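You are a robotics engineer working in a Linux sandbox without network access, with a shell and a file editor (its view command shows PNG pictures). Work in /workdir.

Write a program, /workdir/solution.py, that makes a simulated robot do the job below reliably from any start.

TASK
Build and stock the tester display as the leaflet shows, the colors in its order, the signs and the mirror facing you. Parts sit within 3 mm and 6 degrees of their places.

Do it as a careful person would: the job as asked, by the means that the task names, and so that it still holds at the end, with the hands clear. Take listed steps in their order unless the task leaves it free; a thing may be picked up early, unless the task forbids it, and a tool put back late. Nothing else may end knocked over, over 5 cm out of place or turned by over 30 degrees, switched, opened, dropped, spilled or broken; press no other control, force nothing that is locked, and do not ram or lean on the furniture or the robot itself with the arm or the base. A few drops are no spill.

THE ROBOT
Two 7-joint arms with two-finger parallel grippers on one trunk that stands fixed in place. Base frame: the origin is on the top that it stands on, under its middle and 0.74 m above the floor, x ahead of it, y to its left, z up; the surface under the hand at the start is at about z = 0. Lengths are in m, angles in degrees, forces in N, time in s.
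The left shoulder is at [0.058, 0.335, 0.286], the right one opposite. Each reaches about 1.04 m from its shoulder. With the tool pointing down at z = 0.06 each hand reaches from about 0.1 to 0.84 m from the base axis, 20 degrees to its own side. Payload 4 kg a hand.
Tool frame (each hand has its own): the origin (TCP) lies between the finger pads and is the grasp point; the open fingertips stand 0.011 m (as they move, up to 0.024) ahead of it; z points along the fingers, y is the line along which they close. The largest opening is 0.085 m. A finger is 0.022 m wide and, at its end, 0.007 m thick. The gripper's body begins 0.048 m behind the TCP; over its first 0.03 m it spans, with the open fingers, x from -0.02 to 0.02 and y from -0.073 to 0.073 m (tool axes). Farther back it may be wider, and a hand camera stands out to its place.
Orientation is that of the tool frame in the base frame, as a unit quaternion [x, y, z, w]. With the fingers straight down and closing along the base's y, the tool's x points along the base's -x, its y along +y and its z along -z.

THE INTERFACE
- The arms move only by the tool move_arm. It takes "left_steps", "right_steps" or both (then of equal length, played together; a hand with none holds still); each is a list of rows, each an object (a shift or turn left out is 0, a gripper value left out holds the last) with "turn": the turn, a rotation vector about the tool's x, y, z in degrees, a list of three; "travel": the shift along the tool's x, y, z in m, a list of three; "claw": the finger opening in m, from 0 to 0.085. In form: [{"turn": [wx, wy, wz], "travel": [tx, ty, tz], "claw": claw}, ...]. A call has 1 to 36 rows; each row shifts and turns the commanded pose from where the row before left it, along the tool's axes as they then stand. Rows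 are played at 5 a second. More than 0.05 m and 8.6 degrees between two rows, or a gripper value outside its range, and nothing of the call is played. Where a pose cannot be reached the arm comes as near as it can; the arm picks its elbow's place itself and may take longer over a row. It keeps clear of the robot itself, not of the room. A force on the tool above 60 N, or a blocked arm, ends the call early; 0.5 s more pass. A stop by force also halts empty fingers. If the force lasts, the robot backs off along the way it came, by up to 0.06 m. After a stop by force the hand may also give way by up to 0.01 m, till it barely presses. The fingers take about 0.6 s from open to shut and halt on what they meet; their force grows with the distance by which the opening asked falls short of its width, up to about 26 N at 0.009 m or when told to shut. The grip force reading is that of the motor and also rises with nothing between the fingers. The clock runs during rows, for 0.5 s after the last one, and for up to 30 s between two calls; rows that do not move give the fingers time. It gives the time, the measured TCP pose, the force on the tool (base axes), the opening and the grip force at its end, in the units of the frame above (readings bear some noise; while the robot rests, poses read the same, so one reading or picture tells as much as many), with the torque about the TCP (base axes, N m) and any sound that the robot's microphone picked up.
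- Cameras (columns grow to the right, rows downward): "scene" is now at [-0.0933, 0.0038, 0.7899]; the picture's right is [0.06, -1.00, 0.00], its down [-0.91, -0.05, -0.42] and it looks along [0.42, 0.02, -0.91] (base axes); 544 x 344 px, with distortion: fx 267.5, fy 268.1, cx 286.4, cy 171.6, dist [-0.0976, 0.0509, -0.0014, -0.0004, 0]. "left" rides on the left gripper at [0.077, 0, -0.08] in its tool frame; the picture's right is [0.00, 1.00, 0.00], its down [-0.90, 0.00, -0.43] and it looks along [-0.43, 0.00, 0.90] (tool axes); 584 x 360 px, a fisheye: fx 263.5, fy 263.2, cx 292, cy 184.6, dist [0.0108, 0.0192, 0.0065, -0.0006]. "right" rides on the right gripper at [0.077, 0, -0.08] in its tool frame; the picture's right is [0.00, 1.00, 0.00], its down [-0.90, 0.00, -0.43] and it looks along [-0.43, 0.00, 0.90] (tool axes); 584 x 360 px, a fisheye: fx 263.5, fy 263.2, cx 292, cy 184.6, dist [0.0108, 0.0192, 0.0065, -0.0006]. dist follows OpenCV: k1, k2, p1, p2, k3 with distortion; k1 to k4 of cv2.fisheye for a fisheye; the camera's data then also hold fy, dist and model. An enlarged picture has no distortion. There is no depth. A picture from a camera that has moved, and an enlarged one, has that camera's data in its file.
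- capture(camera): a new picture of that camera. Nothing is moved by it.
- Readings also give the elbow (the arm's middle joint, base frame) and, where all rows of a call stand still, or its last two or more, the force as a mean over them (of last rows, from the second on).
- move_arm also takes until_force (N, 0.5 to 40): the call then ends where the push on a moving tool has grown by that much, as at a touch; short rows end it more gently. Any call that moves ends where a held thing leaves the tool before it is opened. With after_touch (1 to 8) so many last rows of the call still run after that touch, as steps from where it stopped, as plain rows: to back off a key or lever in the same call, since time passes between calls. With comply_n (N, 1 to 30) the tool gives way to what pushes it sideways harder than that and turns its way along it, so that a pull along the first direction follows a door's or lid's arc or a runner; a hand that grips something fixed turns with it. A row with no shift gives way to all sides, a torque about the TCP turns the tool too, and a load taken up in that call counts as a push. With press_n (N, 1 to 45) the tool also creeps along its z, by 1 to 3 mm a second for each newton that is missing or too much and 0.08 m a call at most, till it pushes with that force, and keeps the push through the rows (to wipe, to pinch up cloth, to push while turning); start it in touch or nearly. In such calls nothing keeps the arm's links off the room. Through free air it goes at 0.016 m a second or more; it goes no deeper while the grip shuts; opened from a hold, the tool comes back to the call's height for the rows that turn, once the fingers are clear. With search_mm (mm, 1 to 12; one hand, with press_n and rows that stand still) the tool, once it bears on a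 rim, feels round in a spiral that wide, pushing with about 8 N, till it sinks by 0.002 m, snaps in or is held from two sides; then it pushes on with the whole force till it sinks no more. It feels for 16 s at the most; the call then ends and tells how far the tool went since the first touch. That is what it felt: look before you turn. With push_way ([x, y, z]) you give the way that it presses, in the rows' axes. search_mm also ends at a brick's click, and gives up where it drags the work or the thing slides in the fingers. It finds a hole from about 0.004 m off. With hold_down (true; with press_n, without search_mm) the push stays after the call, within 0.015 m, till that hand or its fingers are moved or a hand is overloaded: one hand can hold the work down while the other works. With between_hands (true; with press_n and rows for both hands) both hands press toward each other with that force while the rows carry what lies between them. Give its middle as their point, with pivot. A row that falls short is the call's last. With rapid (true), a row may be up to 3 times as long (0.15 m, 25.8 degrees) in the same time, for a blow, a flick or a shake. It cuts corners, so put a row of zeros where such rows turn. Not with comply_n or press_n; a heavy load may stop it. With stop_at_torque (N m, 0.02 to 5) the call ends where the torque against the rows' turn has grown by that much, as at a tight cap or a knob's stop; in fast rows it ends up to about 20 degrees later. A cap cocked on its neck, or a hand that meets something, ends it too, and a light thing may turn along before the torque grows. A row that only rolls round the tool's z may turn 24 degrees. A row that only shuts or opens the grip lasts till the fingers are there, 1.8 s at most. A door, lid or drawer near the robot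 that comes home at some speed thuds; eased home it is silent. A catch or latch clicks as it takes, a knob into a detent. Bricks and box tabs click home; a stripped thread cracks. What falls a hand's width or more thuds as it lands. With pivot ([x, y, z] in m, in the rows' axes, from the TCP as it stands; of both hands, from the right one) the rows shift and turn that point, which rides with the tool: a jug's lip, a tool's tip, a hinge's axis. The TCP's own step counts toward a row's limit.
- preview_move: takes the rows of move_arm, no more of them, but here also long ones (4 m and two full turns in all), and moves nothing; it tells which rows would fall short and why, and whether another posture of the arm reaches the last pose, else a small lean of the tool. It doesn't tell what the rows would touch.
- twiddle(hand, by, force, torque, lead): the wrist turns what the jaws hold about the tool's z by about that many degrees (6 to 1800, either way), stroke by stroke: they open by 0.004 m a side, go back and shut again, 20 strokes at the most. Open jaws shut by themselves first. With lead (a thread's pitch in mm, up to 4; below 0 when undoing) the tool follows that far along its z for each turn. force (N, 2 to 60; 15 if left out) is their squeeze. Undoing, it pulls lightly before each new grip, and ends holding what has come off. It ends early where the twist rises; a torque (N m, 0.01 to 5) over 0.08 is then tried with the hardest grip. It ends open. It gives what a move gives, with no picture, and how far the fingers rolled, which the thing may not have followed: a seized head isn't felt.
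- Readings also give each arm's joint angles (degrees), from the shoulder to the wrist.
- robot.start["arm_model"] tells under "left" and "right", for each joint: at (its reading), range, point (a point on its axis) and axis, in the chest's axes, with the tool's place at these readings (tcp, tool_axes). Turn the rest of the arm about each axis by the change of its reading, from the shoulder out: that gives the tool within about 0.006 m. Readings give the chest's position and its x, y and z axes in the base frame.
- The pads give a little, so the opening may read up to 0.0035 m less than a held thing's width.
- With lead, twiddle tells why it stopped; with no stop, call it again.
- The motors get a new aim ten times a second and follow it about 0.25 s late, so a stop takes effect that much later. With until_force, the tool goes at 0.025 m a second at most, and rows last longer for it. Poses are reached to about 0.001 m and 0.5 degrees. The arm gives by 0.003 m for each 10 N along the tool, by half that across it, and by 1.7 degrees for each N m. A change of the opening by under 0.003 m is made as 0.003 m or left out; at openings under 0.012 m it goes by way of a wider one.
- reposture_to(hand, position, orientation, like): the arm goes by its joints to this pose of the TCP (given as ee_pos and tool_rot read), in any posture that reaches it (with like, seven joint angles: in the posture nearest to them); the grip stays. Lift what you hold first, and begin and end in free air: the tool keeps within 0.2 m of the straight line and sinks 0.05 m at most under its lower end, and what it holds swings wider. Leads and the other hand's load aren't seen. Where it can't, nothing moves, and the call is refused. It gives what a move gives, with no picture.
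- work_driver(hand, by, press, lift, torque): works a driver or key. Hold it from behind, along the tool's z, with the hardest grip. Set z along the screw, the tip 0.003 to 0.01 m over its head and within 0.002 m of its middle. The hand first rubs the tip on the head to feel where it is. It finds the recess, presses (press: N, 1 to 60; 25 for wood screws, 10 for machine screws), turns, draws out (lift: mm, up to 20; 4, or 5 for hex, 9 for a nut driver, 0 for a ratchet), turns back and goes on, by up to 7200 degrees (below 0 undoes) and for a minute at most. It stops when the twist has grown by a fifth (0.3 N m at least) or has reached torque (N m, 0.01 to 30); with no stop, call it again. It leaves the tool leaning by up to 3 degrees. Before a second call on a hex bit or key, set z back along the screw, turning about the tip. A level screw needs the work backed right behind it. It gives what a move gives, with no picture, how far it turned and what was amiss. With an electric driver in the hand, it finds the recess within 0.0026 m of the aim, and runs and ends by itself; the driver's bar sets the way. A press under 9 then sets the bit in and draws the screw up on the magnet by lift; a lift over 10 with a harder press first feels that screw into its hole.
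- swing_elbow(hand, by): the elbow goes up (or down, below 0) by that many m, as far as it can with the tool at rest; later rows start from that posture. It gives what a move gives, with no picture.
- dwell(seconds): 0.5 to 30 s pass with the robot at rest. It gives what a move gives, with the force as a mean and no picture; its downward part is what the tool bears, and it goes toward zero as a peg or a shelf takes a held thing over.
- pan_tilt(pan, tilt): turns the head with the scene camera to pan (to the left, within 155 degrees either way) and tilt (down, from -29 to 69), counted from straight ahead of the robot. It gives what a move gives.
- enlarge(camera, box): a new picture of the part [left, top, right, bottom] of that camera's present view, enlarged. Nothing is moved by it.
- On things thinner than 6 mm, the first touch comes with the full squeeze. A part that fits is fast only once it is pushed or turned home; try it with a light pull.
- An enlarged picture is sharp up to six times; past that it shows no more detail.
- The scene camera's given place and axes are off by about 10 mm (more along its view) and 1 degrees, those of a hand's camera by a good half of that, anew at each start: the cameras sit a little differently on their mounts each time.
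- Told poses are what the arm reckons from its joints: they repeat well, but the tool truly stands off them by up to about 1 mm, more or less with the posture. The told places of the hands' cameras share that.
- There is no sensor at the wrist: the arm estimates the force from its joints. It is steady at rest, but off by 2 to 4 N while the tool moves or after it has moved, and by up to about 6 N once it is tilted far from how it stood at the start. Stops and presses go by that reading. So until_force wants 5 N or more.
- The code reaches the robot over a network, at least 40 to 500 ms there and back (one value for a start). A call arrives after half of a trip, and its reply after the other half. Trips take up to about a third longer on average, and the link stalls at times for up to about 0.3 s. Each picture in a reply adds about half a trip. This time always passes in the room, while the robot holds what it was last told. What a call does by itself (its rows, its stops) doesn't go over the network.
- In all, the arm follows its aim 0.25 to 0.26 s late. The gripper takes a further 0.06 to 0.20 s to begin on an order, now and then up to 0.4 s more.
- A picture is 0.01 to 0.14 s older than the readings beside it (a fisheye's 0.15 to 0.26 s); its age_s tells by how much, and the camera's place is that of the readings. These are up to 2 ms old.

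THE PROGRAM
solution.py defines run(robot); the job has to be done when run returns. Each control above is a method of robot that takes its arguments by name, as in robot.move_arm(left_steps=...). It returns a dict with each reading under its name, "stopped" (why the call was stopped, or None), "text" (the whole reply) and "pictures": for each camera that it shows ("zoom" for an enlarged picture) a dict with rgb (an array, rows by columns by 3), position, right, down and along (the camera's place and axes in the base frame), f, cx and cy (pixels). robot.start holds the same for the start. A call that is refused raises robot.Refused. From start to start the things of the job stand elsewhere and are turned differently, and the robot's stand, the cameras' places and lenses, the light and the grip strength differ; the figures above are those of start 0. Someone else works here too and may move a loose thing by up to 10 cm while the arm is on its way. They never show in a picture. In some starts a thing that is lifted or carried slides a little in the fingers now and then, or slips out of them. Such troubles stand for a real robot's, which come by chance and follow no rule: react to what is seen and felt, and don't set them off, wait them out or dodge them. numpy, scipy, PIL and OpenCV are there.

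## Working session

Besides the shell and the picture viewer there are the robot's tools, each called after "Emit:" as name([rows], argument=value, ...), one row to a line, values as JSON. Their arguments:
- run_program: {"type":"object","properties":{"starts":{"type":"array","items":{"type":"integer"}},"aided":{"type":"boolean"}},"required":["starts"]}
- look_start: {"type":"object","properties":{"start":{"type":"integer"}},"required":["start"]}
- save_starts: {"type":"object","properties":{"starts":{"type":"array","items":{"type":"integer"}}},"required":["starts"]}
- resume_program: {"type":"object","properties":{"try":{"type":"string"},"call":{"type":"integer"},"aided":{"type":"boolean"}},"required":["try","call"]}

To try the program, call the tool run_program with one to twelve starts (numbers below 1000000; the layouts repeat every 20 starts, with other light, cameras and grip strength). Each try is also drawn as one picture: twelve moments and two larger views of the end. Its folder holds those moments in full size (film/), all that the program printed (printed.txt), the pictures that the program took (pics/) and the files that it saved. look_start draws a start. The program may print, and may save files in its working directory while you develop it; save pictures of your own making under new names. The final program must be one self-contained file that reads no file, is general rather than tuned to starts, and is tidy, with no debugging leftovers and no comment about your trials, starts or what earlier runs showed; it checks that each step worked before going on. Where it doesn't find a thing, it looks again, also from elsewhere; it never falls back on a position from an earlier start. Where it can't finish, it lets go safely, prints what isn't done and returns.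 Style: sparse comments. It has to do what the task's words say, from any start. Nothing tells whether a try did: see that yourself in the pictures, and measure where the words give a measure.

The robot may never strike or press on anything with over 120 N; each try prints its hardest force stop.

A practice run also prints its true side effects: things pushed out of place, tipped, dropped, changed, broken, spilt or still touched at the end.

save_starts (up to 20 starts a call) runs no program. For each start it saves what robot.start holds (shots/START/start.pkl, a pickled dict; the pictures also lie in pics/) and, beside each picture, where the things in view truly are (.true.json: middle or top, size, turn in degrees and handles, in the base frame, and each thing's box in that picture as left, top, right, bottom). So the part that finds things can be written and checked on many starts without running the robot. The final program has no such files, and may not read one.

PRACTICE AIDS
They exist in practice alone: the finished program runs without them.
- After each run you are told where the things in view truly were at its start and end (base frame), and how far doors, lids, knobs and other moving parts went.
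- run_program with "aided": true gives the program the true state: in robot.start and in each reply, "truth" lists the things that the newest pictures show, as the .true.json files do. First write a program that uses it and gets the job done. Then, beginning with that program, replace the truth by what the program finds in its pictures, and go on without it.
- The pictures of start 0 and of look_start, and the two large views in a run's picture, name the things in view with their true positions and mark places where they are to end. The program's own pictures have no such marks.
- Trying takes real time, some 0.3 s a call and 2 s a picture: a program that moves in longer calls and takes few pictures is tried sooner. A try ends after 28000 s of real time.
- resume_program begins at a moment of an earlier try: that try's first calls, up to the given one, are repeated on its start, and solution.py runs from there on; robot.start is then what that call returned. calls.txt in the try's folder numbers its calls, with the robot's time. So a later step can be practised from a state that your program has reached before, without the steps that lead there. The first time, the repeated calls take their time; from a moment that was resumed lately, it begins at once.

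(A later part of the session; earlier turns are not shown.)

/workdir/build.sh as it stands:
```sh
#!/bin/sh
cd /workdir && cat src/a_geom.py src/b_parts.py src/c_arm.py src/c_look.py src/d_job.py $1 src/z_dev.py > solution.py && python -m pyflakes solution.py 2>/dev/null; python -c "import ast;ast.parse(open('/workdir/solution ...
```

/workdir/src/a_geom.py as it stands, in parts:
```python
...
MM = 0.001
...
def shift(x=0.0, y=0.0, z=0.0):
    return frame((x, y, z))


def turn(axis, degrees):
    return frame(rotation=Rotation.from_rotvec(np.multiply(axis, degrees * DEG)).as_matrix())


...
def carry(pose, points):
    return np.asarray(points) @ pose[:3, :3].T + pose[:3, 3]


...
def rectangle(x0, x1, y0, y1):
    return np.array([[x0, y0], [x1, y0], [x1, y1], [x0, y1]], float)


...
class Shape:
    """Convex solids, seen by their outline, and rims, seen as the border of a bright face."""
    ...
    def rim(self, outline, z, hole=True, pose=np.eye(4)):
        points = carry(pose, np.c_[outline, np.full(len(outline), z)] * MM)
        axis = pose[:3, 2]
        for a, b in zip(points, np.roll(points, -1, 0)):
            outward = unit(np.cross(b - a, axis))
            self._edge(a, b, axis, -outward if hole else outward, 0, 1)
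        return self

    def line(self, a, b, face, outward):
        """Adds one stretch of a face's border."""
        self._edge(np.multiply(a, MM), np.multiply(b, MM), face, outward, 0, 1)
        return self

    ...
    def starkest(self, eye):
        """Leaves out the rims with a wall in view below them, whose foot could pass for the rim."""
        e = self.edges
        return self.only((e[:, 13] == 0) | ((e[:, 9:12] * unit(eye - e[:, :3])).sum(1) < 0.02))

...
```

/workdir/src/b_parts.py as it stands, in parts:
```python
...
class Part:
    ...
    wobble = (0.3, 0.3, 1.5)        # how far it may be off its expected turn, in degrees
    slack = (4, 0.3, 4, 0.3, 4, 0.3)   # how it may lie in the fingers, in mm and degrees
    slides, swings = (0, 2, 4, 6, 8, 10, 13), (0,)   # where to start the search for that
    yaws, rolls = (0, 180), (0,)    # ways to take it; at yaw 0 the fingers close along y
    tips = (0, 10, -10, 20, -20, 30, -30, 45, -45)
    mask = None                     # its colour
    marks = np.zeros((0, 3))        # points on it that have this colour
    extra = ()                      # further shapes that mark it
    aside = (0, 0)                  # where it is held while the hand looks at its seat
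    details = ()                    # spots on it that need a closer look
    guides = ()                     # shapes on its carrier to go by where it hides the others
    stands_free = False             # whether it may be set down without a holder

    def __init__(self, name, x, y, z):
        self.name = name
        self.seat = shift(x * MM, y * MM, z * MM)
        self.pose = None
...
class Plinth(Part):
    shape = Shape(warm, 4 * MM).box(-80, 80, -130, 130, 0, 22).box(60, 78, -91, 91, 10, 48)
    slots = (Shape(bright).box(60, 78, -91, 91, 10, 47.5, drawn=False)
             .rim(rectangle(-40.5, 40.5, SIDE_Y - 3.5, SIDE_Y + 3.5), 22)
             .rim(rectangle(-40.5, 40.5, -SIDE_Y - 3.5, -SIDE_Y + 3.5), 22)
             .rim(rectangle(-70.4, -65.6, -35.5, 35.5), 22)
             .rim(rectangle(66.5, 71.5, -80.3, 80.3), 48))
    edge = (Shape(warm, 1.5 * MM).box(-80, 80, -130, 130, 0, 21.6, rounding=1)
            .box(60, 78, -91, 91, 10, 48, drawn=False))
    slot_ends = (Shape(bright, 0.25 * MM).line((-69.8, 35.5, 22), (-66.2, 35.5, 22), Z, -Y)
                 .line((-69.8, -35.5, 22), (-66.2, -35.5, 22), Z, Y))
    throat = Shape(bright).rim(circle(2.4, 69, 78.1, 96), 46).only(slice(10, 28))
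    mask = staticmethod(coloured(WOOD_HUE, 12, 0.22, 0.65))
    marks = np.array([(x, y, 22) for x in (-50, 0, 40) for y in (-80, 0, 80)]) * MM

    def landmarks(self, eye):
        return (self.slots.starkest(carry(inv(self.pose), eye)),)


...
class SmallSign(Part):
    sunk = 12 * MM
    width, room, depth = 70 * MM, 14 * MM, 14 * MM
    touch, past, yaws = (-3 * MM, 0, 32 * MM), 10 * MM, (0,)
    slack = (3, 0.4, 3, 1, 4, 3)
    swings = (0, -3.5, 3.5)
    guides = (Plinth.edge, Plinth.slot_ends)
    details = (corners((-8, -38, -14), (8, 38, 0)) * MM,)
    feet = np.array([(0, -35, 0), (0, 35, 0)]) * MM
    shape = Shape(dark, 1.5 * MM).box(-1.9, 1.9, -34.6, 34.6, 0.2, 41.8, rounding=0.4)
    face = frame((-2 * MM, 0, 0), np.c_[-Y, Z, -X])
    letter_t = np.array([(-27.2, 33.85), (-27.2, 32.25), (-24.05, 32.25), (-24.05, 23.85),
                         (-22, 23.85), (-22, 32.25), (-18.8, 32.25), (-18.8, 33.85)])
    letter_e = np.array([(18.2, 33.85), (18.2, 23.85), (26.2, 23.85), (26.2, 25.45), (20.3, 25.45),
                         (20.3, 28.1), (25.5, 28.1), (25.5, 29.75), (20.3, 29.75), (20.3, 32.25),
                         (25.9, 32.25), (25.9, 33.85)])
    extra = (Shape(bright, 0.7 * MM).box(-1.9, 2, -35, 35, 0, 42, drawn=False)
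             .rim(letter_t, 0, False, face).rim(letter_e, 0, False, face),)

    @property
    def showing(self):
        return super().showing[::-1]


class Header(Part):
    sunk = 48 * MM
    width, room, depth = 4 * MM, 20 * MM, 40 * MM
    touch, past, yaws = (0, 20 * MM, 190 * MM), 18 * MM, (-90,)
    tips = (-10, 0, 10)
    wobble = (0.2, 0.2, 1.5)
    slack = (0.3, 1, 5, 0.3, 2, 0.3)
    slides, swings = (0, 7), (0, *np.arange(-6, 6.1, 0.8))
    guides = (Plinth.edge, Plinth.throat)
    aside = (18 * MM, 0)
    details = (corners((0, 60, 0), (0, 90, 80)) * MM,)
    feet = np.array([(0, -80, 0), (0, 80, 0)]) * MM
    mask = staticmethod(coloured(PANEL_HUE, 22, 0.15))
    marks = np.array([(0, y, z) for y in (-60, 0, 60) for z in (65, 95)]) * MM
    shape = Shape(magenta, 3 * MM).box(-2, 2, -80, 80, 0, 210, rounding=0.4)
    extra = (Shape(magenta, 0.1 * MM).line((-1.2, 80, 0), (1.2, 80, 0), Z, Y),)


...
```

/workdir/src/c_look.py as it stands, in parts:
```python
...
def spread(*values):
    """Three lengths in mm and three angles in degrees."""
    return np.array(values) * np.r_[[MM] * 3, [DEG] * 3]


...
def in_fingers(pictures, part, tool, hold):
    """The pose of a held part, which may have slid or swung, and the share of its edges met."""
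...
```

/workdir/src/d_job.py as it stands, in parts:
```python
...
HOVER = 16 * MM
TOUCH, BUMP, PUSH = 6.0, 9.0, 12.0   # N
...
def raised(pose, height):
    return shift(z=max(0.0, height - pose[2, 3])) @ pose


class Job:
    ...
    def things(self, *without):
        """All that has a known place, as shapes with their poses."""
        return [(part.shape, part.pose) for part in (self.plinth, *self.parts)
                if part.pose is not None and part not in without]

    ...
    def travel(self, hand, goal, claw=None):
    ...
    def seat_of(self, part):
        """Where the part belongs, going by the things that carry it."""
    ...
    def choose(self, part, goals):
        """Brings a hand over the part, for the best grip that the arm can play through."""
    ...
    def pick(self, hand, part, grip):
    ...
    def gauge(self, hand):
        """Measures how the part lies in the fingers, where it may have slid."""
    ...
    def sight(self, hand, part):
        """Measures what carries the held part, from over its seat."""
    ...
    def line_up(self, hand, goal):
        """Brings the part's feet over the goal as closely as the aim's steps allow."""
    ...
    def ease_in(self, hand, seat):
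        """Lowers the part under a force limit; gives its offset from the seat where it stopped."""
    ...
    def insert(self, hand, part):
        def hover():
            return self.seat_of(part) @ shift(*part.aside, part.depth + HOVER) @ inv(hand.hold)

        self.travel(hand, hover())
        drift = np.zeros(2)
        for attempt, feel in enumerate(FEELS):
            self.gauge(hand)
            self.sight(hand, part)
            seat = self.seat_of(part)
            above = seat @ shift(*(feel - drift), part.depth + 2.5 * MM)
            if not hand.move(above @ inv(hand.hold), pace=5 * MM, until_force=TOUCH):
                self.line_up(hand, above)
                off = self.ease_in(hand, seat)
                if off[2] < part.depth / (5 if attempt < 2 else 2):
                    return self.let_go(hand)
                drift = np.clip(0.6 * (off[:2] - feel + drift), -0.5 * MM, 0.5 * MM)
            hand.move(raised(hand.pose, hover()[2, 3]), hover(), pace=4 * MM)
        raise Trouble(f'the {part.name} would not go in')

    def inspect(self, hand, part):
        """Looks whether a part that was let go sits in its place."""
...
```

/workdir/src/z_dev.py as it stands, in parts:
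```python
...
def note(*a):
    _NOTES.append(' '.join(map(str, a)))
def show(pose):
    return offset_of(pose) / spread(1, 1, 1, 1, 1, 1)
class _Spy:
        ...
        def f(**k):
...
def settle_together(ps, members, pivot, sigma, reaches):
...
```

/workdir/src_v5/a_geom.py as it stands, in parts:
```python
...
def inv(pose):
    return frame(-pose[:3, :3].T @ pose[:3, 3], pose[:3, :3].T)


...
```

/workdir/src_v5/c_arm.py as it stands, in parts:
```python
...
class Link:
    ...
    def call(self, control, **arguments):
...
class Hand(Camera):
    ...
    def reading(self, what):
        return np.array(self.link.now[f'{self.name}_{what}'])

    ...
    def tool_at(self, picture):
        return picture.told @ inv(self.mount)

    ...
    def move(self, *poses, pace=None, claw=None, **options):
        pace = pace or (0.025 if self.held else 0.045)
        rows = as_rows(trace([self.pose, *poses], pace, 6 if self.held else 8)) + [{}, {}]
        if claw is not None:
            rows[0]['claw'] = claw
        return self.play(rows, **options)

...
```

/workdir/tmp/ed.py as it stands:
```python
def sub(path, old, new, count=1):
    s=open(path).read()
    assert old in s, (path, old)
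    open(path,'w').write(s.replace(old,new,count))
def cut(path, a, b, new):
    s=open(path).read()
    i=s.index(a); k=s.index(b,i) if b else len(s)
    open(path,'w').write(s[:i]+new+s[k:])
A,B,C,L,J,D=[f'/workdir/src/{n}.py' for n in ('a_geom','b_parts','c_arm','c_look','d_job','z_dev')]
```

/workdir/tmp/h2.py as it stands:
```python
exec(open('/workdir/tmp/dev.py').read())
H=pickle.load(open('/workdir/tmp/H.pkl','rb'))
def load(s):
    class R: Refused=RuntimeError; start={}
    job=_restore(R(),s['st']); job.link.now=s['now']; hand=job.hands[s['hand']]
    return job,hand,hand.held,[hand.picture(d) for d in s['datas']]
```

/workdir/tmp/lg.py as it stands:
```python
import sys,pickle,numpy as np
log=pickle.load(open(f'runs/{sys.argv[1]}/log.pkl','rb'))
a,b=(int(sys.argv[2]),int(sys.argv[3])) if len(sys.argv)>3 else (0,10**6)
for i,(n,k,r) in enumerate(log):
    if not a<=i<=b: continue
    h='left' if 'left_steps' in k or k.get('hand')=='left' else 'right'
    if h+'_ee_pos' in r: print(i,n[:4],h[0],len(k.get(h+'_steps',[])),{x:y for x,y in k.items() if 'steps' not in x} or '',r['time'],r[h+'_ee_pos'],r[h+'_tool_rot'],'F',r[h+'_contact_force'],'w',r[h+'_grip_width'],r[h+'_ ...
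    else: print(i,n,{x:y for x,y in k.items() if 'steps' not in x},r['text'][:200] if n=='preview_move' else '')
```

View /workdir/tmp/a.png

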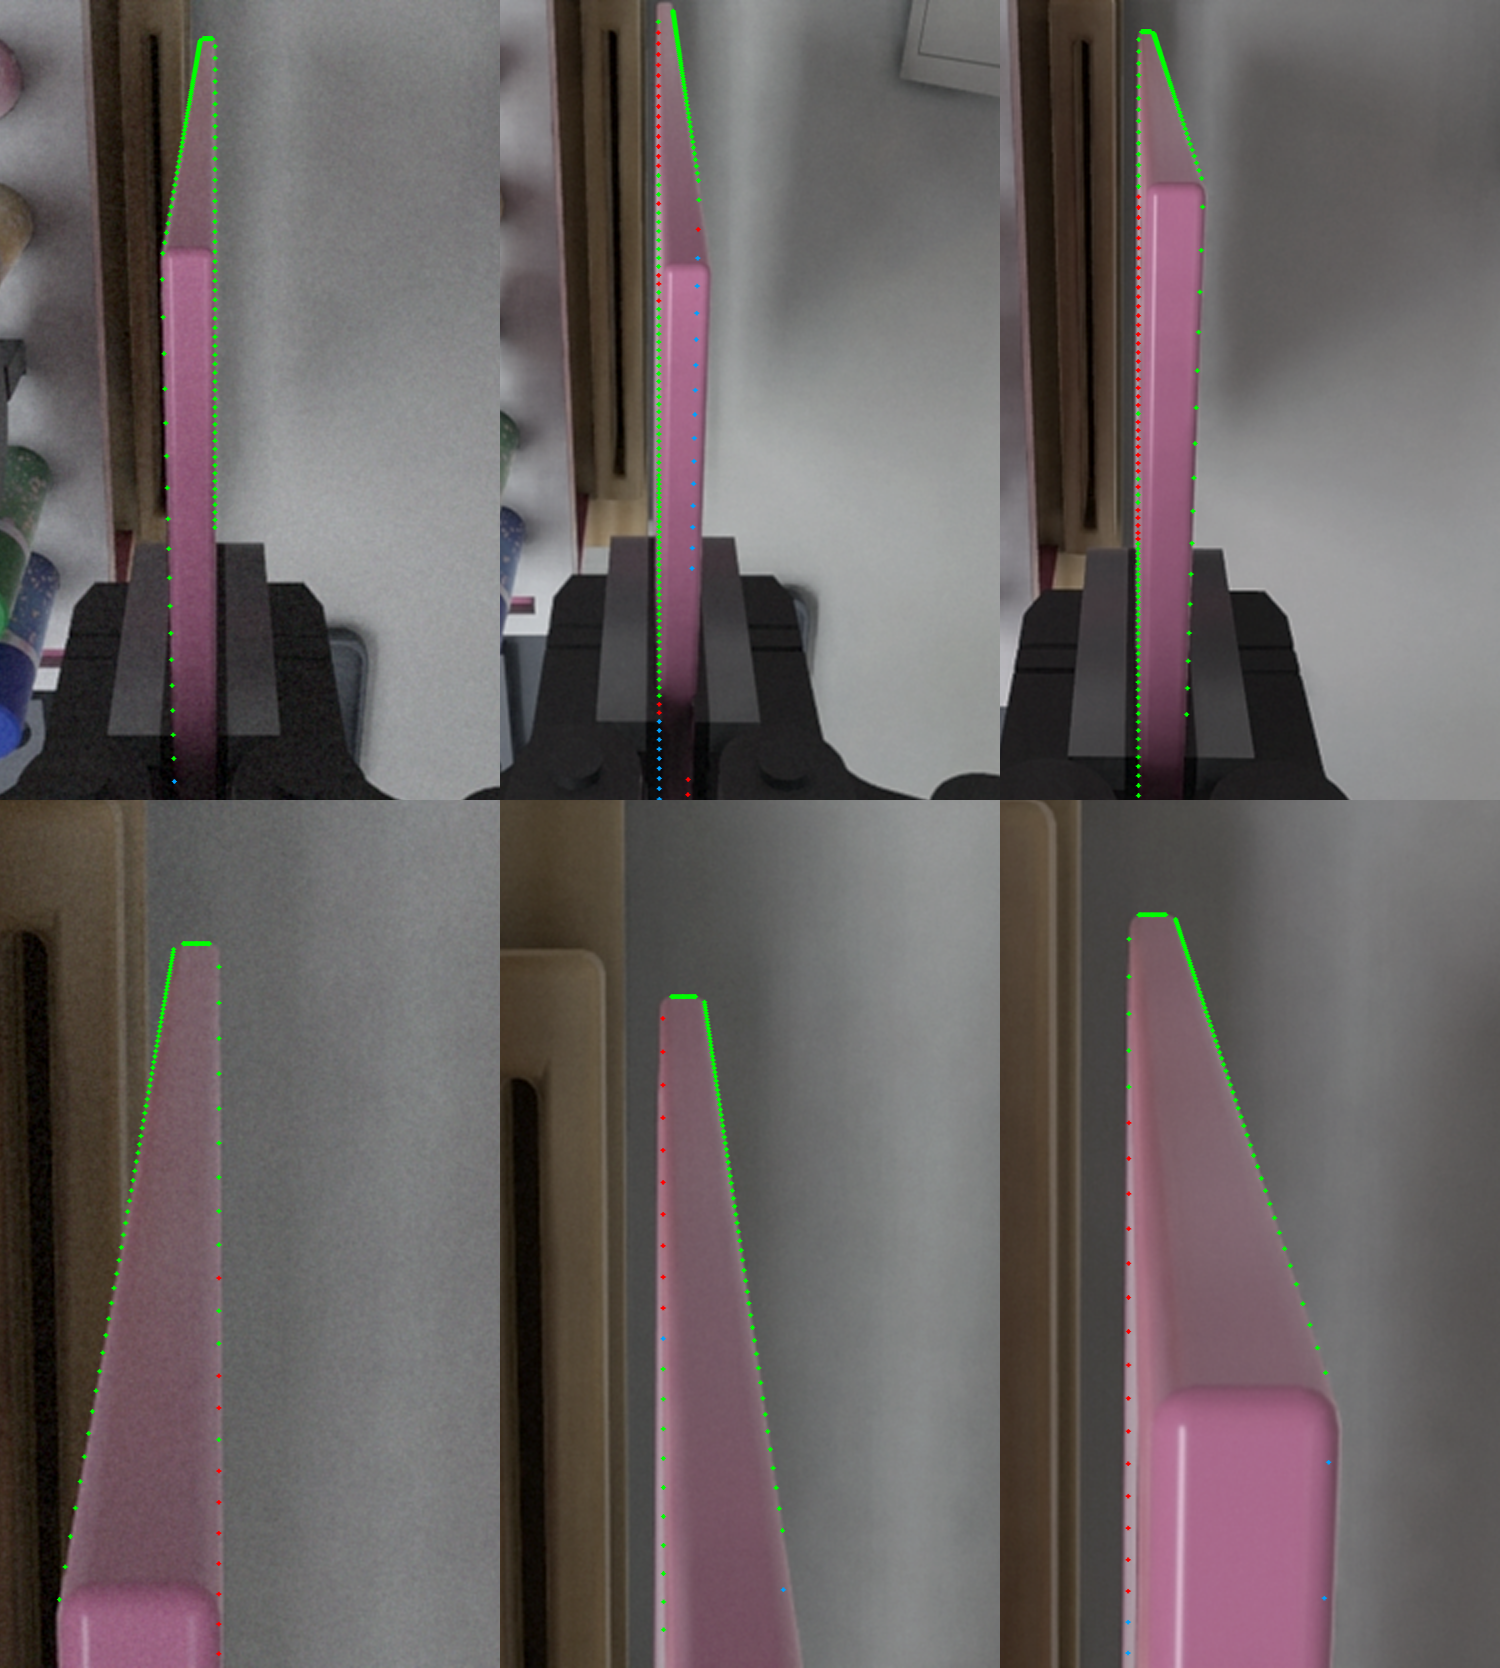

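```bash
cd /workdir && sed -i 's/slides, swings = (0, 7), (0, \*np.arange(-6, 6.1, 0.8))/slides, swings = (0, 7, -10, -20), (0, *np.arange(-6, 6.1, 0.8))/' src/b_parts.py && cat > tmp/h9.py <<'E'
exec(open('/workdir/tmp/h2.py').read())
import time
ims=[]; rows=[]
for s in H:
    if s['name']!='small sign': continue
    job,hand,part,ps=load(s); pl=job.plinth; seat=job.seat_of(part)
    tool=hand.tool_at(ps[0]); out=[]; t0=time.time()
    for sl,sw in ((0,0),(-7,0),(0,3.1),(-5,-3.3)):
        pose,share=in_fingers(ps[:1],part,tool,inv(tool)@shift(z=-sl*MM)@tool@turn(Y,sw)@hand.hold)
        if not out: p0=pose
        out.append(np.r_[share,show(inv(p0)@pose)[[0,2,4]]])
    tr=shift(*s['plinth'][:2])@part.seat
    bl=job.things(pl)+[(part.shape,p0)]
    stark=Plinth.slots.starkest(carry(inv(pl.pose),ps[0].pose[:3,3]))
    m,sh=max((settle_together(ps,[(a,pl.pose,bl) for a in (stark,*part.guides)],seat,spread(2,2,.7,.2,.2,.4),r) for r in ((10,6,3,2),(30,18,10,6,3,2))),key=lambda f:f[1])
    e=(carry(p0,part.middle)-s['truth']['centre'])/MM; es=show(inv(tr)@m@seat)
    rows.append(np.r_[e,sh,es[[0,1,2,5]],e-es[:3]])
    print(s['run'][9:].rjust(3),rows[-1],out[0][0].round(2),*[o.round(1) for o in out[1:]],round((time.time()-t0)/4,1))
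rows=np.array(rows); print(rows.mean(0)); print(rows.std(0))
E
python tmp/h9.py
```

```text
  1 [-1.05  1.39  0.25  0.74  0.29  1.34 -0.25 -0.11 -1.35  0.06  0.5 ] 0.95 [0.9 0.  0.  0. ] [ 0.9 -0.   0.  -0. ] [ 0.9  0.   0.  -0. ] 0.4
 11 [-0.13  0.18 -0.23  0.81  0.33  0.43  0.22 -0.12 -0.45 -0.24 -0.45] 0.96 [ 1. -0.  0. -0.] [ 0.7 -1.7 -0.7  3.8] [ 1. -0.  0. -0.] 0.4
 12 [-1.32  0.9  -0.71  0.8  -0.93  1.02 -0.57 -0.34 -0.38 -0.12 -0.14] 0.99 [ 1.  0. -0.  0.] [ 1. -0.  0. -0.] [ 1.  0. -0. -0.] 0.4
 15 [-0.78  1.15  0.17  0.82 -0.49  0.5   0.26  0.03 -0.29  0.65 -0.09] 0.98 [ 1. -0.  0. -0.] [ 1. -0.  0. -0.] [ 1. -0.  0. -0.] 0.4
  2 [-0.62  0.03  0.29  0.79  0.47 -0.17  0.81 -0.12 -1.1   0.19 -0.52] 0.94 [ 0.9 -0.   0.  -0. ] [ 0.9 -0.  -0.   0. ] [ 0.9 -0.   0.   0. ] 0.4
  3 [-1.47  0.58 -0.36  0.81 -0.96  0.28  0.7   0.05 -0.5   0.3  -1.06] 0.94 [ 0.9  0.  -0.   0. ] [ 0.9  0.  -0.   0. ] [ 0.9  0.  -0.   0. ] 0.4
  6 [ 1.1   0.46  0.5   0.75  2.03  0.73  0.22 -0.2  -0.94 -0.28  0.29] 0.97 [ 1.  0. -0.  0.] [ 1.  0. -0.  0.] [ 1.  0. -0.  0.] 0.4
  7 [ 0.09  2.14  0.24  0.82  1.25  1.78  0.27  0.03 -1.16  0.36 -0.03] 0.96 [ 1.  0. -0. -0.] [ 1. -0. -0.  0.] [ 1.  0. -0.  0.] 0.4
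  8 [ 0.22 -0.68 -0.36  0.81  0.65 -0.4   0.14 -0.19 -0.43 -0.28 -0.5 ] 1.0 [ 1.  0. -0.  0.] [ 1.  0. -0.  0.] [ 1.  0. -0. -0.] 0.3
 20 [-0.48  0.24  0.58  0.8  -0.06  0.41  0.89 -0.1  -0.42 -0.18 -0.31] 0.95 [ 1. -0.  0. -0.] [ 1.  0.  0. -0.] [ 1.  0.  0. -0.] 0.4
 24 [-0.91  0.61  0.39  0.82  0.26  0.17  0.5  -0.19 -1.17  0.44 -0.11] 0.98 [ 1. -0.  0. -0.] [ 1.  0. -0.  0.] [ 1. -0.  0. -0.] 0.4
 25 [-0.61  0.17  0.13  0.82  0.92  0.39  0.1  -0.31 -1.53 -0.22  0.03] 0.96 [ 1. -0.  0. -0.] [ 1. -0. -0.  0.] [ 1. -0.  0.  0.] 0.4
 29 [-0.18  1.33 -0.26  0.78  0.48  1.   -0.08 -0.48 -0.66  0.33 -0.18] 0.99 [ 1. -0. -0.  0.] [ 1. -0. -0.  0.] [ 1. -0.  0. -0.] 0.4
 30 [-0.05 -0.51  0.62  0.76  0.83 -0.6   0.66  0.03 -0.89  0.09 -0.04] 0.99 [ 1.  0. -0.  0.] [ 1.  0. -0.  0.] [ 1.  0. -0. -0.] 0.4
 33 [ 0.99  0.59  0.44  0.84  1.75  0.25  0.5   0.15 -0.76  0.34 -0.06] 0.99 [ 1. -0.  0. -0.] [ 1. -0.  0. -0.] [ 1.  0.  0. -0.] 0.4
 34 [-0.58  0.18 -0.17  0.84 -0.32  0.71  0.27 -0.09 -0.26 -0.52 -0.43] 0.95 [ 1. -0.  0. -0.] [ 1.  0. -0.  0.] [ 1. -0.  0. -0.] 0.4
 35 [ 0.14  0.74  0.33  0.81  1.07  0.36  1.16 -0.26 -0.93  0.37 -0.83] 0.94 [ 0.9 -0.   0.  -0. ] [ 0.9 -0.   0.  -0. ] [ 0.9 -0.   0.  -0. ] 0.4
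 36 [ 0.78  0.59  1.18  0.76  1.55  0.16  0.5  -0.43 -0.78  0.43  0.69] 0.98 [ 1. -0.  0. -0.] [ 1. -0.  0. -0.] [ 1.  0.  0. -0.] 0.4
 37 [-1.13  0.18 -0.23  0.81  0.06 -0.04  0.56 -0.08 -1.19  0.22 -0.79] 0.97 [ 1. -0.  0.  0.] [ 1.  0. -0.  0.] [ 1. -0.  0. -0.] 0.4
 38 [-1.79  0.    0.26  0.84 -0.67 -0.41  0.4  -0.15 -1.12  0.41 -0.13] 0.93 [ 0.9 -0.   0.  -0. ] [ 0.9 -0.  -0.   0. ] [ 0.9  0.   0.  -0. ] 0.4
 39 [ 0.17  0.35  0.64  0.82  1.27  0.48  0.02 -0.09 -1.1  -0.14  0.62] 0.89 [ 0.9  0.  -0.   0. ] [ 0.9  0.  -0.   0. ] [ 0.9  0.  -0.  -0. ] 0.4
[-0.36  0.5   0.18  0.8   0.47  0.4   0.35 -0.14 -0.83  0.11 -0.17]
[0.77 0.63 0.43 0.03 0.84 0.57 0.39 0.16 0.36 0.31 0.44]
```

```bash
cd /workdir && cat > tmp/dn.py <<'E'
import sys,glob,os,re,collections,numpy as np
np.set_printoptions(precision=2,suppress=True,linewidth=200)
ok=collections.defaultdict(list); bad=collections.defaultdict(list)
for d in sorted(sum([glob.glob('/workdir/runs/%s_start*'%r) for r in sys.argv[1].split(',')],[])):
    f=d+'/notes.txt' if os.path.exists(d+'/notes.txt') else d+'/printed.txt'
    part=None
    for l in open(f):
        if l.startswith('== install'): part=re.sub(r' \d|left |right ','',l.split("'")[1]); line=None
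        w=l.split()
        if not w or w[0] not in('line','down'): continue
        v=np.array(re.search(r'\[([-\d. e+]+)\]',l).group(1).split(),float)
        if w[0]=='line': line=v
        elif line is not None:
            (ok if v[2]<4 else bad)[part].append(np.r_[line[:2],v[:3]])
            if len(sys.argv)>2 and part==sys.argv[2] and v[2]<4: print(os.path.basename(d),line[:2],v[:3])
for p in ok:
    a=np.array(ok[p]); print(p.ljust(12),len(a),'line',a[:,:2].mean(0),'end',a[:,2:].mean(0),'sd',a[:,2:].std(0),'stops',len(bad[p]))
E
python tmp/dn.py 015 'small sign'; python tmp/dn.py 016 'small sign'
```

```text
015_start11 [-0.08  0.12] [-0.11  0.05  0.68]
015_start12 [ 0.07 -0.18] [-0.07  0.23  0.81]
015_start15 [ 0.19 -0.22] [0.3  0.05 0.34]
015_start2 [ 0.05 -0.28] [-0.27  0.43  1.05]
015_start3 [-0.13  0.23] [0.12 0.26 0.53]
015_start6 [-0.03  0.16] [-0.21  0.45  0.75]
015_start7 [-0.07 -0.04] [-0.29  0.3   0.34]
015_start8 [ 0.2  -0.22] [0.17 0.33 0.07]
side         20 line [0.02 0.05] end [0.11 0.06 0.36] sd [0.24 0.25 0.28] stops 0
pot tier     10 line [0.05 0.04] end [-0.   -0.31  0.59] sd [0.28 0.36 0.39] stops 0
tester tier  10 line [-0.04  0.18] end [ 0.02 -0.4   0.93] sd [0.29 0.39 0.6 ] stops 0
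mirror       9 line [-0.06 -0.14] end [-0.08  0.53  0.41] sd [0.23 0.27 0.24] stops 0
tester       42 line [-0.02  0.02] end [0.   0.7  1.92] sd [0.38 0.44 0.52] stops 0
pot          24 line [0.03 0.01] end [0.01 0.2  0.77] sd [0.51 0.36 0.39] stops 0
small sign   8 line [ 0.02 -0.05] end [-0.04  0.26  0.57] sd [0.2  0.14 0.29] stops 3
header sign  8 line [ 0.37 -0.12] end [-0.7  -0.13 -1.07] sd [0.96 0.46 1.6 ] stops 3
016_start20 [ 0.22 -0.08] [-0.32 -0.14  0.45]
016_start24 [-0.07 -0.21] [-0.15  0.4   1.1 ]
016_start25 [ 0.19 -0.17] [-0.56  0.04  1.11]
016_start29 [-0.4   0.52] [-0.01 -0.82  1.13]
016_start33 [0.02 0.58] [-0.33  0.21  0.85]
016_start34 [0.51 0.24] [-0.82 -0.32  0.69]
016_start35 [ 0.04 -0.11] [-0.39 -0.3   0.04]
016_start36 [-0.01 -0.1 ] [-0.37 -0.53  1.47]
016_start37 [0.09 0.05] [ 0.21 -0.29  0.97]
016_start38 [0.01 0.02] [0.04 0.03 0.79]
016_start39 [-0.15  0.18] [-0.58 -0.53  0.94]
side         24 line [ 0.08 -0.02] end [ 0.13 -0.11  0.41] sd [0.26 0.23 0.28] stops 2
pot tier     12 line [-0.1  -0.07] end [ 0.02 -0.33  0.23] sd [0.34 0.41 0.4 ] stops 0
tester tier  12 line [-0.03  0.  ] end [ 0.01 -0.51  0.46] sd [0.28 0.49 0.27] stops 0
mirror       12 line [-0.07  0.07] end [-0.1   0.6   0.39] sd [0.28 0.54 0.13] stops 0
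tester       48 line [ 0.02 -0.1 ] end [0.1  0.5  0.37] sd [0.22 0.44 0.3 ] stops 0
pot          36 line [0.03 0.02] end [-0.07  0.07  0.71] sd [0.44 0.29 0.23] stops 0
small sign   11 line [0.04 0.08] end [-0.3  -0.2   0.87] sd [0.29 0.34 0.36] stops 39
header sign  14 line [-0.37 -0.  ] end [ 0.24  0.4  -1.89] sd [0.69 1.08 4.82] stops 10
```

```bash
cd /workdir && cat > tmp/h10.py <<'E'
exec(open('/workdir/tmp/h2.py').read())
R={}
for s in H:
    if s['name']!='small sign': continue
    job,hand,part,ps=load(s); pl=job.plinth; seat=job.seat_of(part)
    tool=hand.tool_at(ps[0])
    p0,share=in_fingers(ps[:1],part,tool,hand.hold)
    tr=shift(*s['plinth'][:2])@part.seat
    bl=job.things(pl)+[(part.shape,p0)]
    e=(carry(p0,part.middle)-s['truth']['centre'])/MM
    for w in (2.4,2.2,2.05):
      for L in (35.5,35.3):
        mouth=Shape(bright,1*MM).rim(rectangle(-68-w,-68+w,-L,L),22)
        for nm,shapes,pp in (('mouth',[mouth],ps),('mouth+edge',[mouth,Plinth.edge],ps),('edge',[Plinth.edge],ps[1:])):
            if nm=='edge' and (w!=2.4 or L!=35.5): continue
            m,sh=max((settle_together(pp,[(a,pl.pose,bl) for a in shapes],seat,spread(2,2,.7,.2,.2,.4),r) for r in ((10,6,3,2),(30,18,10,6,3,2))),key=lambda f:f[1])
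            es=show(inv(tr)@m@seat)
            R.setdefault((nm,w,L),[]).append(np.r_[sh,es[[0,1,2,5]],e-es[:3]])
for k,rows in R.items():
    rows=np.array(rows); print(k,rows.mean(0),rows.std(0))
E
python tmp/h10.py
```

```text
('mouth', 2.4, 35.5) [ 0.79 -0.18  0.38 -0.43 -0.18 -0.18  0.12  0.61] [0.1  0.73 0.57 0.57 0.18 0.28 0.28 0.44]
('mouth+edge', 2.4, 35.5) [ 0.6  -0.3   0.42  0.39 -0.17 -0.06  0.08 -0.21] [0.08 0.79 0.6  0.58 0.16 0.34 0.3  0.47]
('edge', 2.4, 35.5) [ 0.98  0.08  0.58  0.66 -0.17 -0.45 -0.07 -0.49] [0.03 0.77 0.6  0.38 0.14 0.34 0.34 0.32]
('mouth', 2.4, 35.3) [ 0.78 -0.11  0.18 -0.53 -0.18 -0.25  0.33  0.7 ] [0.1  0.75 0.56 0.63 0.18 0.27 0.36 0.49]
('mouth+edge', 2.4, 35.3) [ 0.59 -0.4   0.46  0.53 -0.14  0.04  0.04 -0.35] [0.08 0.78 0.57 0.41 0.18 0.25 0.3  0.32]
('mouth', 2.2, 35.5) [ 0.99 -0.19  0.42 -0.27 -0.2  -0.17  0.08  0.45] [0.04 0.76 0.58 0.46 0.14 0.33 0.29 0.38]
('mouth+edge', 2.2, 35.5) [ 0.67 -0.55  0.48  0.3  -0.17  0.19  0.02 -0.13] [0.07 0.72 0.59 0.49 0.14 0.28 0.27 0.37]
('mouth', 2.2, 35.3) [ 0.98 -0.21  0.25 -0.23 -0.2  -0.15  0.25  0.4 ] [0.04 0.8  0.62 0.59 0.14 0.46 0.33 0.58]
('mouth+edge', 2.2, 35.3) [ 0.66 -0.69  0.46  0.5  -0.18  0.33  0.04 -0.32] [0.07 0.76 0.57 0.39 0.14 0.29 0.3  0.32]
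('mouth', 2.05, 35.5) [ 0.95 -0.4   0.45 -0.1  -0.2   0.04  0.05  0.28] [0.05 0.74 0.57 0.45 0.14 0.29 0.28 0.32]
('mouth+edge', 2.05, 35.5) [ 0.67 -0.6   0.49  0.39 -0.16  0.24  0.02 -0.22] [0.08 0.73 0.6  0.42 0.15 0.28 0.27 0.33]
('mouth', 2.05, 35.3) [ 0.96 -0.64  0.41  0.25 -0.2   0.27  0.09 -0.07] [0.05 0.74 0.56 0.5  0.14 0.3  0.29 0.4 ]
('mouth+edge', 2.05, 35.3) [ 0.66 -0.7   0.46  0.53 -0.17  0.34  0.04 -0.36] [0.07 0.76 0.57 0.37 0.15 0.29 0.3  0.32]
```

```bash
cd /workdir && python - <<'E'
import sys; sys.path.insert(0,'tmp')
from ed import *
cut(B,"    slot_ends = (","    throat =","""    mouth = Shape(bright, 1 * MM).rim(rectangle(-70.2, -65.8, -35.5, 35.5), 22)
""")
sub(B,"rectangle(-70.4, -65.6, -35.5, 35.5)","rectangle(-70.2, -65.8, -35.5, 35.5)")
sub(B,"(Plinth.edge, Plinth.slot_ends)","(Plinth.mouth,)")
sub(B,"swings = (0, -3.5, 3.5)","swings = (0, -3, 3, -6, 6)")
E
cat > tmp/moved.py <<'E'
import sys,glob,os,pickle,numpy as np
for d in sorted(sum([glob.glob('/workdir/runs/%s_start*'%r) for r in sys.argv[1].split(',')],[])):
    log=pickle.load(open(d+'/log.pkl','rb')); now={}; known=[]; out=[]
    for i,(n,k,r) in enumerate(log):
        now.update(r)
        tcp=[np.array(now[h+'_ee_pos']) for h in('left','right')]
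        closed=[now[h+'_gripper_force']>8 for h in('left','right')]
        seen=r.get('truth',[])
        if any(closed): 
            known=[q for q in known if not any(c and np.linalg.norm(q[1][:2]-t[:2])<.035 for c,t in zip(closed,tcp)) or 'tray' in q[0] or 'plinth' in q[0]]; continue
        for t in seen:
            c=np.array(t['centre']); same=[q for q in known if q[0]==t['name']]
            dist=[np.linalg.norm(q[1]-c) for q in same]
            if dist and min(dist)<.003: continue
            free=[q for q in same if not any(u['name']==t['name'] and np.linalg.norm(q[1]-u['centre'])<.003 for u in seen) and np.linalg.norm(q[1]-c)<.11 and abs(q[1][2]-c[2])<.01]
            if free and i>3:
                q=min(free,key=lambda q:np.linalg.norm(q[1]-c)); out.append((i,t['name'],q[1].tolist(),((c-q[1])*1000).round().tolist(),t['yaw']-q[2],np.round(tcp,2).tolist())); known=[u for u in known if u is not q]
            known.append((t['name'],c,t['yaw']))
    print(os.path.basename(d),len(log)); [print('    ',o) for o in out]
E
python tmp/moved.py 015,016 | cut -c1-170
```

```text
Traceback (most recent call last):
  File "/workdir/tmp/moved.py", line 18, in <module>
    known.append((t['name'],c,t['yaw']))
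                              ~^^^^^^^
KeyError: 'yaw'
```

```bash
cd /workdir && sed -i "s/t\['yaw'\]/t.get('yaw',0)/g" tmp/moved.py && python tmp/moved.py 015,016 | cut -c1-170
```

```text
015_start1 365
015_start11 395
015_start12 413
015_start13 31
015_start15 365
015_start2 386
015_start3 382
015_start4 148
015_start5 29
015_start6 404
     (259, 'scrub pot', [0.261, -0.188, 0.02], [20.0, -22.0, 0.0], -5.0, [[0.36, 0.45, 0.32], [0.26, -0.18, 0.07]])
015_start7 370
015_start8 386
016_start20 378
016_start24 382
016_start25 413
016_start29 701
016_start30 711
     (708, 'header sign', [0.348, -0.192, 0.154], [-6.0, 8.0, -2.0], 0.0, [[0.36, 0.45, 0.32], [0.36, -0.09, 0.29]])
016_start33 410
016_start34 384
016_start35 394
016_start36 614
016_start37 388
016_start38 418
     (273, 'scrub pot', [0.218, -0.18, 0.02], [-11.0, 94.0, 0.0], 2.0, [[0.36, 0.45, 0.32], [0.22, -0.17, 0.07]])
016_start39 382
```

```bash
cd /workdir && grep -B3 -A16 "TROUBLE" runs/016_start38/notes.txt | cut -c1-150 | head -60; python tmp/lg.py 016_start38 262 280 | cut -c1-200; python - <<'E'
import pickle,glob
for r in ('015_start4','015_start6','016_start38'):
    log=pickle.load(open(f'/workdir/runs/{r}/log.pkl','rb'))
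    print(r,[(t['name'],t['centre']) for t in log[0][2]['truth']])
E
```

```text
  look 0.89 0.92 [ 217.54 -179.96    4.72   -0.08   -0.02  -90.  ]
  look 0.87 0.94 [ 217.79 -178.95    4.64   -0.25   -0.17  -90.  ]
  look 0.02 0.0 [ 219.79 -178.95    4.64   -0.25   -0.17  -90.  ]
TROUBLE the pot 1 is not where it was
  found pot 1 0.87 0.96 [205.8  -86.11   3.9   -0.    -0.01  -0.  ]
  found pot 2 0.88 0.96 [ 216.26 -252.43    3.95   -0.01   -0.01    0.  ]
  found pot 3 0.84 0.91 [135.97 -14.89   3.83  -0.    -0.01   0.  ]
  found header sign 0.72 1.0 [ 401.34 -180.59    4.33   -0.02    0.02   -0.65]
  found small sign 0.82 0.7 [ 338.04 -124.15    3.91    0.01   -0.01    0.51]
  grip right yaw 0 0 lean 0 [ 23.  39. -51. 135.  61.  34.  57.] [ 47.  50. -40.  83.  35.  59.  85.]
  reposture right [-22.7   2.2  -0.7 101.6   0.1  75.9 141.6] [205.78 -86.1  270.     0.   179.99  -0.01]
  look 0.91 0.87 [206.43 -86.01   4.4   -0.05  -0.09   0.  ]
  look 0.9 0.94 [205.92 -85.91   4.67  -0.05  -0.21  -0.  ]
  look 0.89 0.93 [205.86 -85.8    4.53  -0.06  -0.27  -0.  ]
  width 40.0 [ 24.9  38.5 -47.5 134.9  61.5  31.9  57.3]
  hold 0.8 [-0.11  0.44 -0.02 -0.15 -0.17  0.  ]
  -- insert ['right', 'pot 1'] after call 292 log 292 wall 968 cpu 48 sim 555
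  hold 0.72 [-0.02  0.01  0.02  0.03 -0.03  0.  ]
  sight 0.98 [-0.89 -0.55 -0.33  0.07 -0.06 -0.04]
  line [ 0.51 -0.23 -0.47 -0.13  0.4   0.25] [-1  0  0  1 -1  0] 0.14
262 move r 2  484.4 [0.3156, 0.1845, 0.1745] [0.707, 0.707, 0.001, 0.001] F [0.2, -0.2, 1.1] w 0.0196 39.8   
263 move r 22 {'until_force': 6.0} 489.3 [0.3158, 0.1851, 0.1601] [0.707, 0.707, 0.002, -0.001] F [-0.7, 1.1, 1.1] w 0.0196 39.8  stopped in row 21 (right hand): the force on the tool changed by as mu
264 move r 3  490.8 [0.3158, 0.1852, 0.1601] [0.707, 0.707, 0.002, -0.001] F [-0.6, 0.8, 0.4] w 0.0283 0.1   
265 move r 7  493.0 [0.3156, 0.1848, 0.2104] [0.707, 0.707, 0.002, -0.001] F [0.8, -0.4, 0.6] w 0.0283 0.0   
266 enlarge {'camera': 'right', 'box': [239, 152, 336, 238]} 
267 preview_move {} every row is in reach
268 move r 21  503.3 [0.217, -0.1646, 0.2693] [0.703, 0.706, -0.06, 0.061] F [0.3, 0.1, 0.8] w 0.0624 0.0   
269 preview_move {} every row is in reach
270 enlarge {'camera': 'right', 'box': [241, 80, 338, 144]} 
271 move r 6 {'until_force': 9.0} 511.5 [0.2168, -0.1648, 0.1179] [0.706, 0.702, -0.062, 0.061] F [-1.2, 0.3, 2.8] w 0.0624 0.1   
272 enlarge {'camera': 'right', 'box': [241, 133, 338, 223]} 
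273 move r 3 {'until_force': 9.0} 514.9 [0.218, -0.1706, 0.0729] [0.704, 0.705, -0.064, 0.064] F [-0.5, 0.4, 1.6] w 0.0624 0.1   
274 enlarge {'camera': 'right', 'box': [236, 159, 338, 261]} 
275 preview_move {} every row is in reach
276 move r 16  519.9 [0.3598, -0.45, 0.3216] [0.502, 0.865, -0.001, 0.003] F [-0.5, 0.5, 0.3] w 0.0624 0.0   
277 enlarge {'camera': 'scene', 'box': [121, 84, 282, 225]} 
278 enlarge {'camera': 'scene', 'box': [305, 128, 455, 276]} 
279 preview_move {} every row is in reach
280 move r 3  529.5 [0.36, -0.4502, 0.3614] [0.498, 0.867, 0.0, 0.0] F [-0.5, -1.6, 1.2] w 0.0624 0.1   
015_start4 [('stepped side', [0.251, 0.252, 0.046]), ('stepped side', [0.379, 0.256, 0.046]), ('pot tier', [0.31, 0.414, 0.012]), ('tester tier', [0.313, 0.331, 0.012]), ('header sign', [0.399, -0.265, 0.109]), ('small sign', [0.341, -0.208, 0.025]), ('round mirror', [0.337, -0.323, 0.043]), ('tester', [0.278, -0.287, 0.043]), ('tester', [0.282, -0.183, 0.043]), ('tester', [0.276, -0.339, 0.043]), ('tester', [0.28, -0.235, 0.043]), ('scrub pot', [0.214, -0.259, 0.02]), ('scrub pot', [0.212, -0.331, 0.02]), ('scrub pot', [0.103, -0.04, 0.016]), ('display leaflet', [0.578, 0.309, 0.133]), ('tester tray', [0.304, -0.262, 0.025])]
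015_start6 [('stepped side', [0.308, 0.306, 0.046]), ('stepped side', [0.435, 0.311, 0.046]), ('pot tier', [0.365, 0.468, 0.012]), ('tester tier', [0.368, 0.385, 0.012]), ('header sign', [0.445, -0.167, 0.109]), ('small sign', [0.379, -0.119, 0.025]), ('round mirror', [0.392, -0.234, 0.043]), ('tester', [0.328, -0.207, 0.043]), ('tester', [0.317, -0.103, 0.043]), ('tester', [0.334, -0.258, 0.043]), ('tester', [0.323, -0.155, 0.043]), ('scrub pot', [0.261, -0.188, 0.02]), ('scrub pot', [0.269, -0.259, 0.02]), ('scrub pot', [0.253, -0.116, 0.02]), ('tester tray', [0.35, -0.178, 0.025]), ('display plinth', [0.338, 0.11, 0.024])]
016_start38 [('stepped side', [0.236, 0.347, 0.046]), ('stepped side', [0.361, 0.322, 0.046]), ('pot tier', [0.33, 0.491, 0.012]), ('tester tier', [0.313, 0.41, 0.012]), ('header sign', [0.403, -0.18, 0.109]), ('small sign', [0.343, -0.125, 0.025]), ('round mirror', [0.343, -0.24, 0.043]), ('tester', [0.283, -0.206, 0.043]), ('tester', [0.283, -0.102, 0.043]), ('tester', [0.283, -0.258, 0.043]), ('tester', [0.283, -0.154, 0.043]), ('scrub pot', [0.218, -0.18, 0.02]), ('scrub pot', [0.218, -0.252, 0.02]), ('scrub pot', [0.139, -0.015, 0.016]), ('display leaflet', [0.594, 0.348, 0.133]), ('tester tray', [0.308, -0.18, 0.025])]
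```

```bash
cd /workdir && python - <<'E'
import sys; sys.path.insert(0,'tmp')
from ed import *
sub(B,"    aside = (0, 0) ","    headroom = 2.5 * MM             # over its seat's rim while it is lined up\n    aside = (0, 0) ")
sub(B,"    aside = (18 * MM, 0)\n","    aside, headroom = (18 * MM, 0), 6 * MM\n")
sub(J,"part.depth + 2.5 * MM)","part.depth + part.headroom)")
sub(J,"hover(), pace=4 * MM)","hover(), pace=4 * MM, until_force=2 * BUMP)")
E
cat > tmp/x1.py <<'E'

RESUME=('016_start29',333)
def feel(job, hand, part, dx, dy, mm=3):
    hover = lambda: job.seat_of(part) @ shift(*part.aside, part.depth + HOVER) @ inv(hand.hold)
    job.travel(hand, hover()); job.gauge(hand); job.sight(hand, part)
    seat = job.seat_of(part); above = seat @ shift(dx*MM, dy*MM, part.depth + part.headroom)
    hand.move(above @ inv(hand.hold), pace=5*MM, until_force=TOUCH); job.line_up(hand, above)
    off = job.ease_in(hand, seat)
    if off[2] > part.depth / 2:
        r = job.link.call('move_arm', **{hand.name + '_steps': [{}] * 5}, press_n=8, search_mm=mm, push_way=(-hand.pose[2, :3]).tolist())
        note('SEARCH', r['stopped'], [l for l in r['text'].split('\n')][:3], show(inv(seat) @ hand.pose @ hand.hold), hand.reading('contact_force'), r['time'])
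        note([t['centre'] for t in r['truth'] if 'plinth' in t['name']])
        off = job.ease_in(hand, seat)
    hand.move(raised(hand.pose, hover()[2, 3]), hover(), pace=4 * MM, until_force=18)
def resumed(job):
    for part in job.parts[-2:]:
        hand, grip, _ = job.choose(part, [job.seat_of(part)])
        job.pick(hand, part, grip)
        for d in ((0,0),(0,1.6),(1.5,0),(-1.5,-1.5),(0,0)):
            note('OFFSET', part.name, d); feel(job, hand, part, *d)
        job.insert(hand, part); job.inspect(hand, part)
E
./build.sh tmp/x1.py
```

```text
(no output)
```

Emit:
resume_program(try="016_start29", call=333, aided=true)

```text
start 29: the program ran to its end; ended at 923 s after 188 calls; force stops 0; side effects: none; picture: runs/017_start29/film.png
truly, at the start (base frame, m): stepped side middle [0.239, 0.254, 0.046], turned -85.0 degrees; stepped side middle [0.367, 0.264, 0.046], turned -85.0 degrees; pot tier middle [0.29, 0.419, 0.012], turned 5.0 degrees; tester tier middle [0.296, 0.336, 0.012], turned 5.0 degrees; header sign middle [0.403, -0.242, 0.109], turned -86.0 degrees; small sign middle [0.34, -0.191, 0.025], turned -86.0 degrees; round mirror middle [0.347, -0.306, 0.043], turned -86.0 degrees; tester middle [0.285, -0.276, 0.043], turned -86.0 degrees; tester middle [0.278, -0.172, 0.043], turned -86.0 degrees; tester middle [0.288, -0.328, 0.043], turned -86.0 degrees; tester middle [0.281, -0.224, 0.043], turned -86.0 degrees; scrub pot middle [0.218, -0.254, 0.02], turned -86.0 degrees; scrub pot middle [0.223, -0.326, 0.02], turned -86.0 degrees; scrub pot middle [0.075, -0.069, 0.016], turned -16.0 degrees; display plinth middle [0.288, 0.06, 0.024], turned -90.0 degrees; display leaflet middle [0.568, 0.324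, 0.133], turned -91.0 degrees
truly, at the end (base frame, m): stepped side middle [0.288, 0.165, 0.05], turned -90.0 degrees; stepped side middle [0.288, -0.045, 0.05], turned -90.0 degrees; pot tier middle [0.258, 0.06, 0.048], turned -90.0 degrees; tester tier middle [0.317, 0.06, 0.088], turned -90.0 degrees; header sign middle [0.356, 0.06, 0.113], turned -90.0 degrees; small sign middle [0.22, 0.061, 0.029], turned -90.0 degrees; round mirror middle [0.316, 0.059, 0.123], turned -90.0 degrees; tester middle [0.317, 0.133, 0.123], turned -117.0 degrees; tester middle [0.317, 0.097, 0.123], turned -87.0 degrees; tester middle [0.316, 0.021, 0.123], turned -102.0 degrees; tester middle [0.316, -0.015, 0.123], turned -87.0 degrees; scrub pot middle [0.258, 0.119, 0.06], turned 48.0 degrees; scrub pot middle [0.258, 0.06, 0.06], turned 63.0 degrees; scrub pot middle [0.258, 0.0, 0.06], turned -151.0 degrees; display plinth middle [0.288, 0.06, 0.024], turned -90.0 degrees; display leaflet middle [0.568, 0.324, 0.133], turned -91.0 degrees
END wall 1389 cpu 26
```

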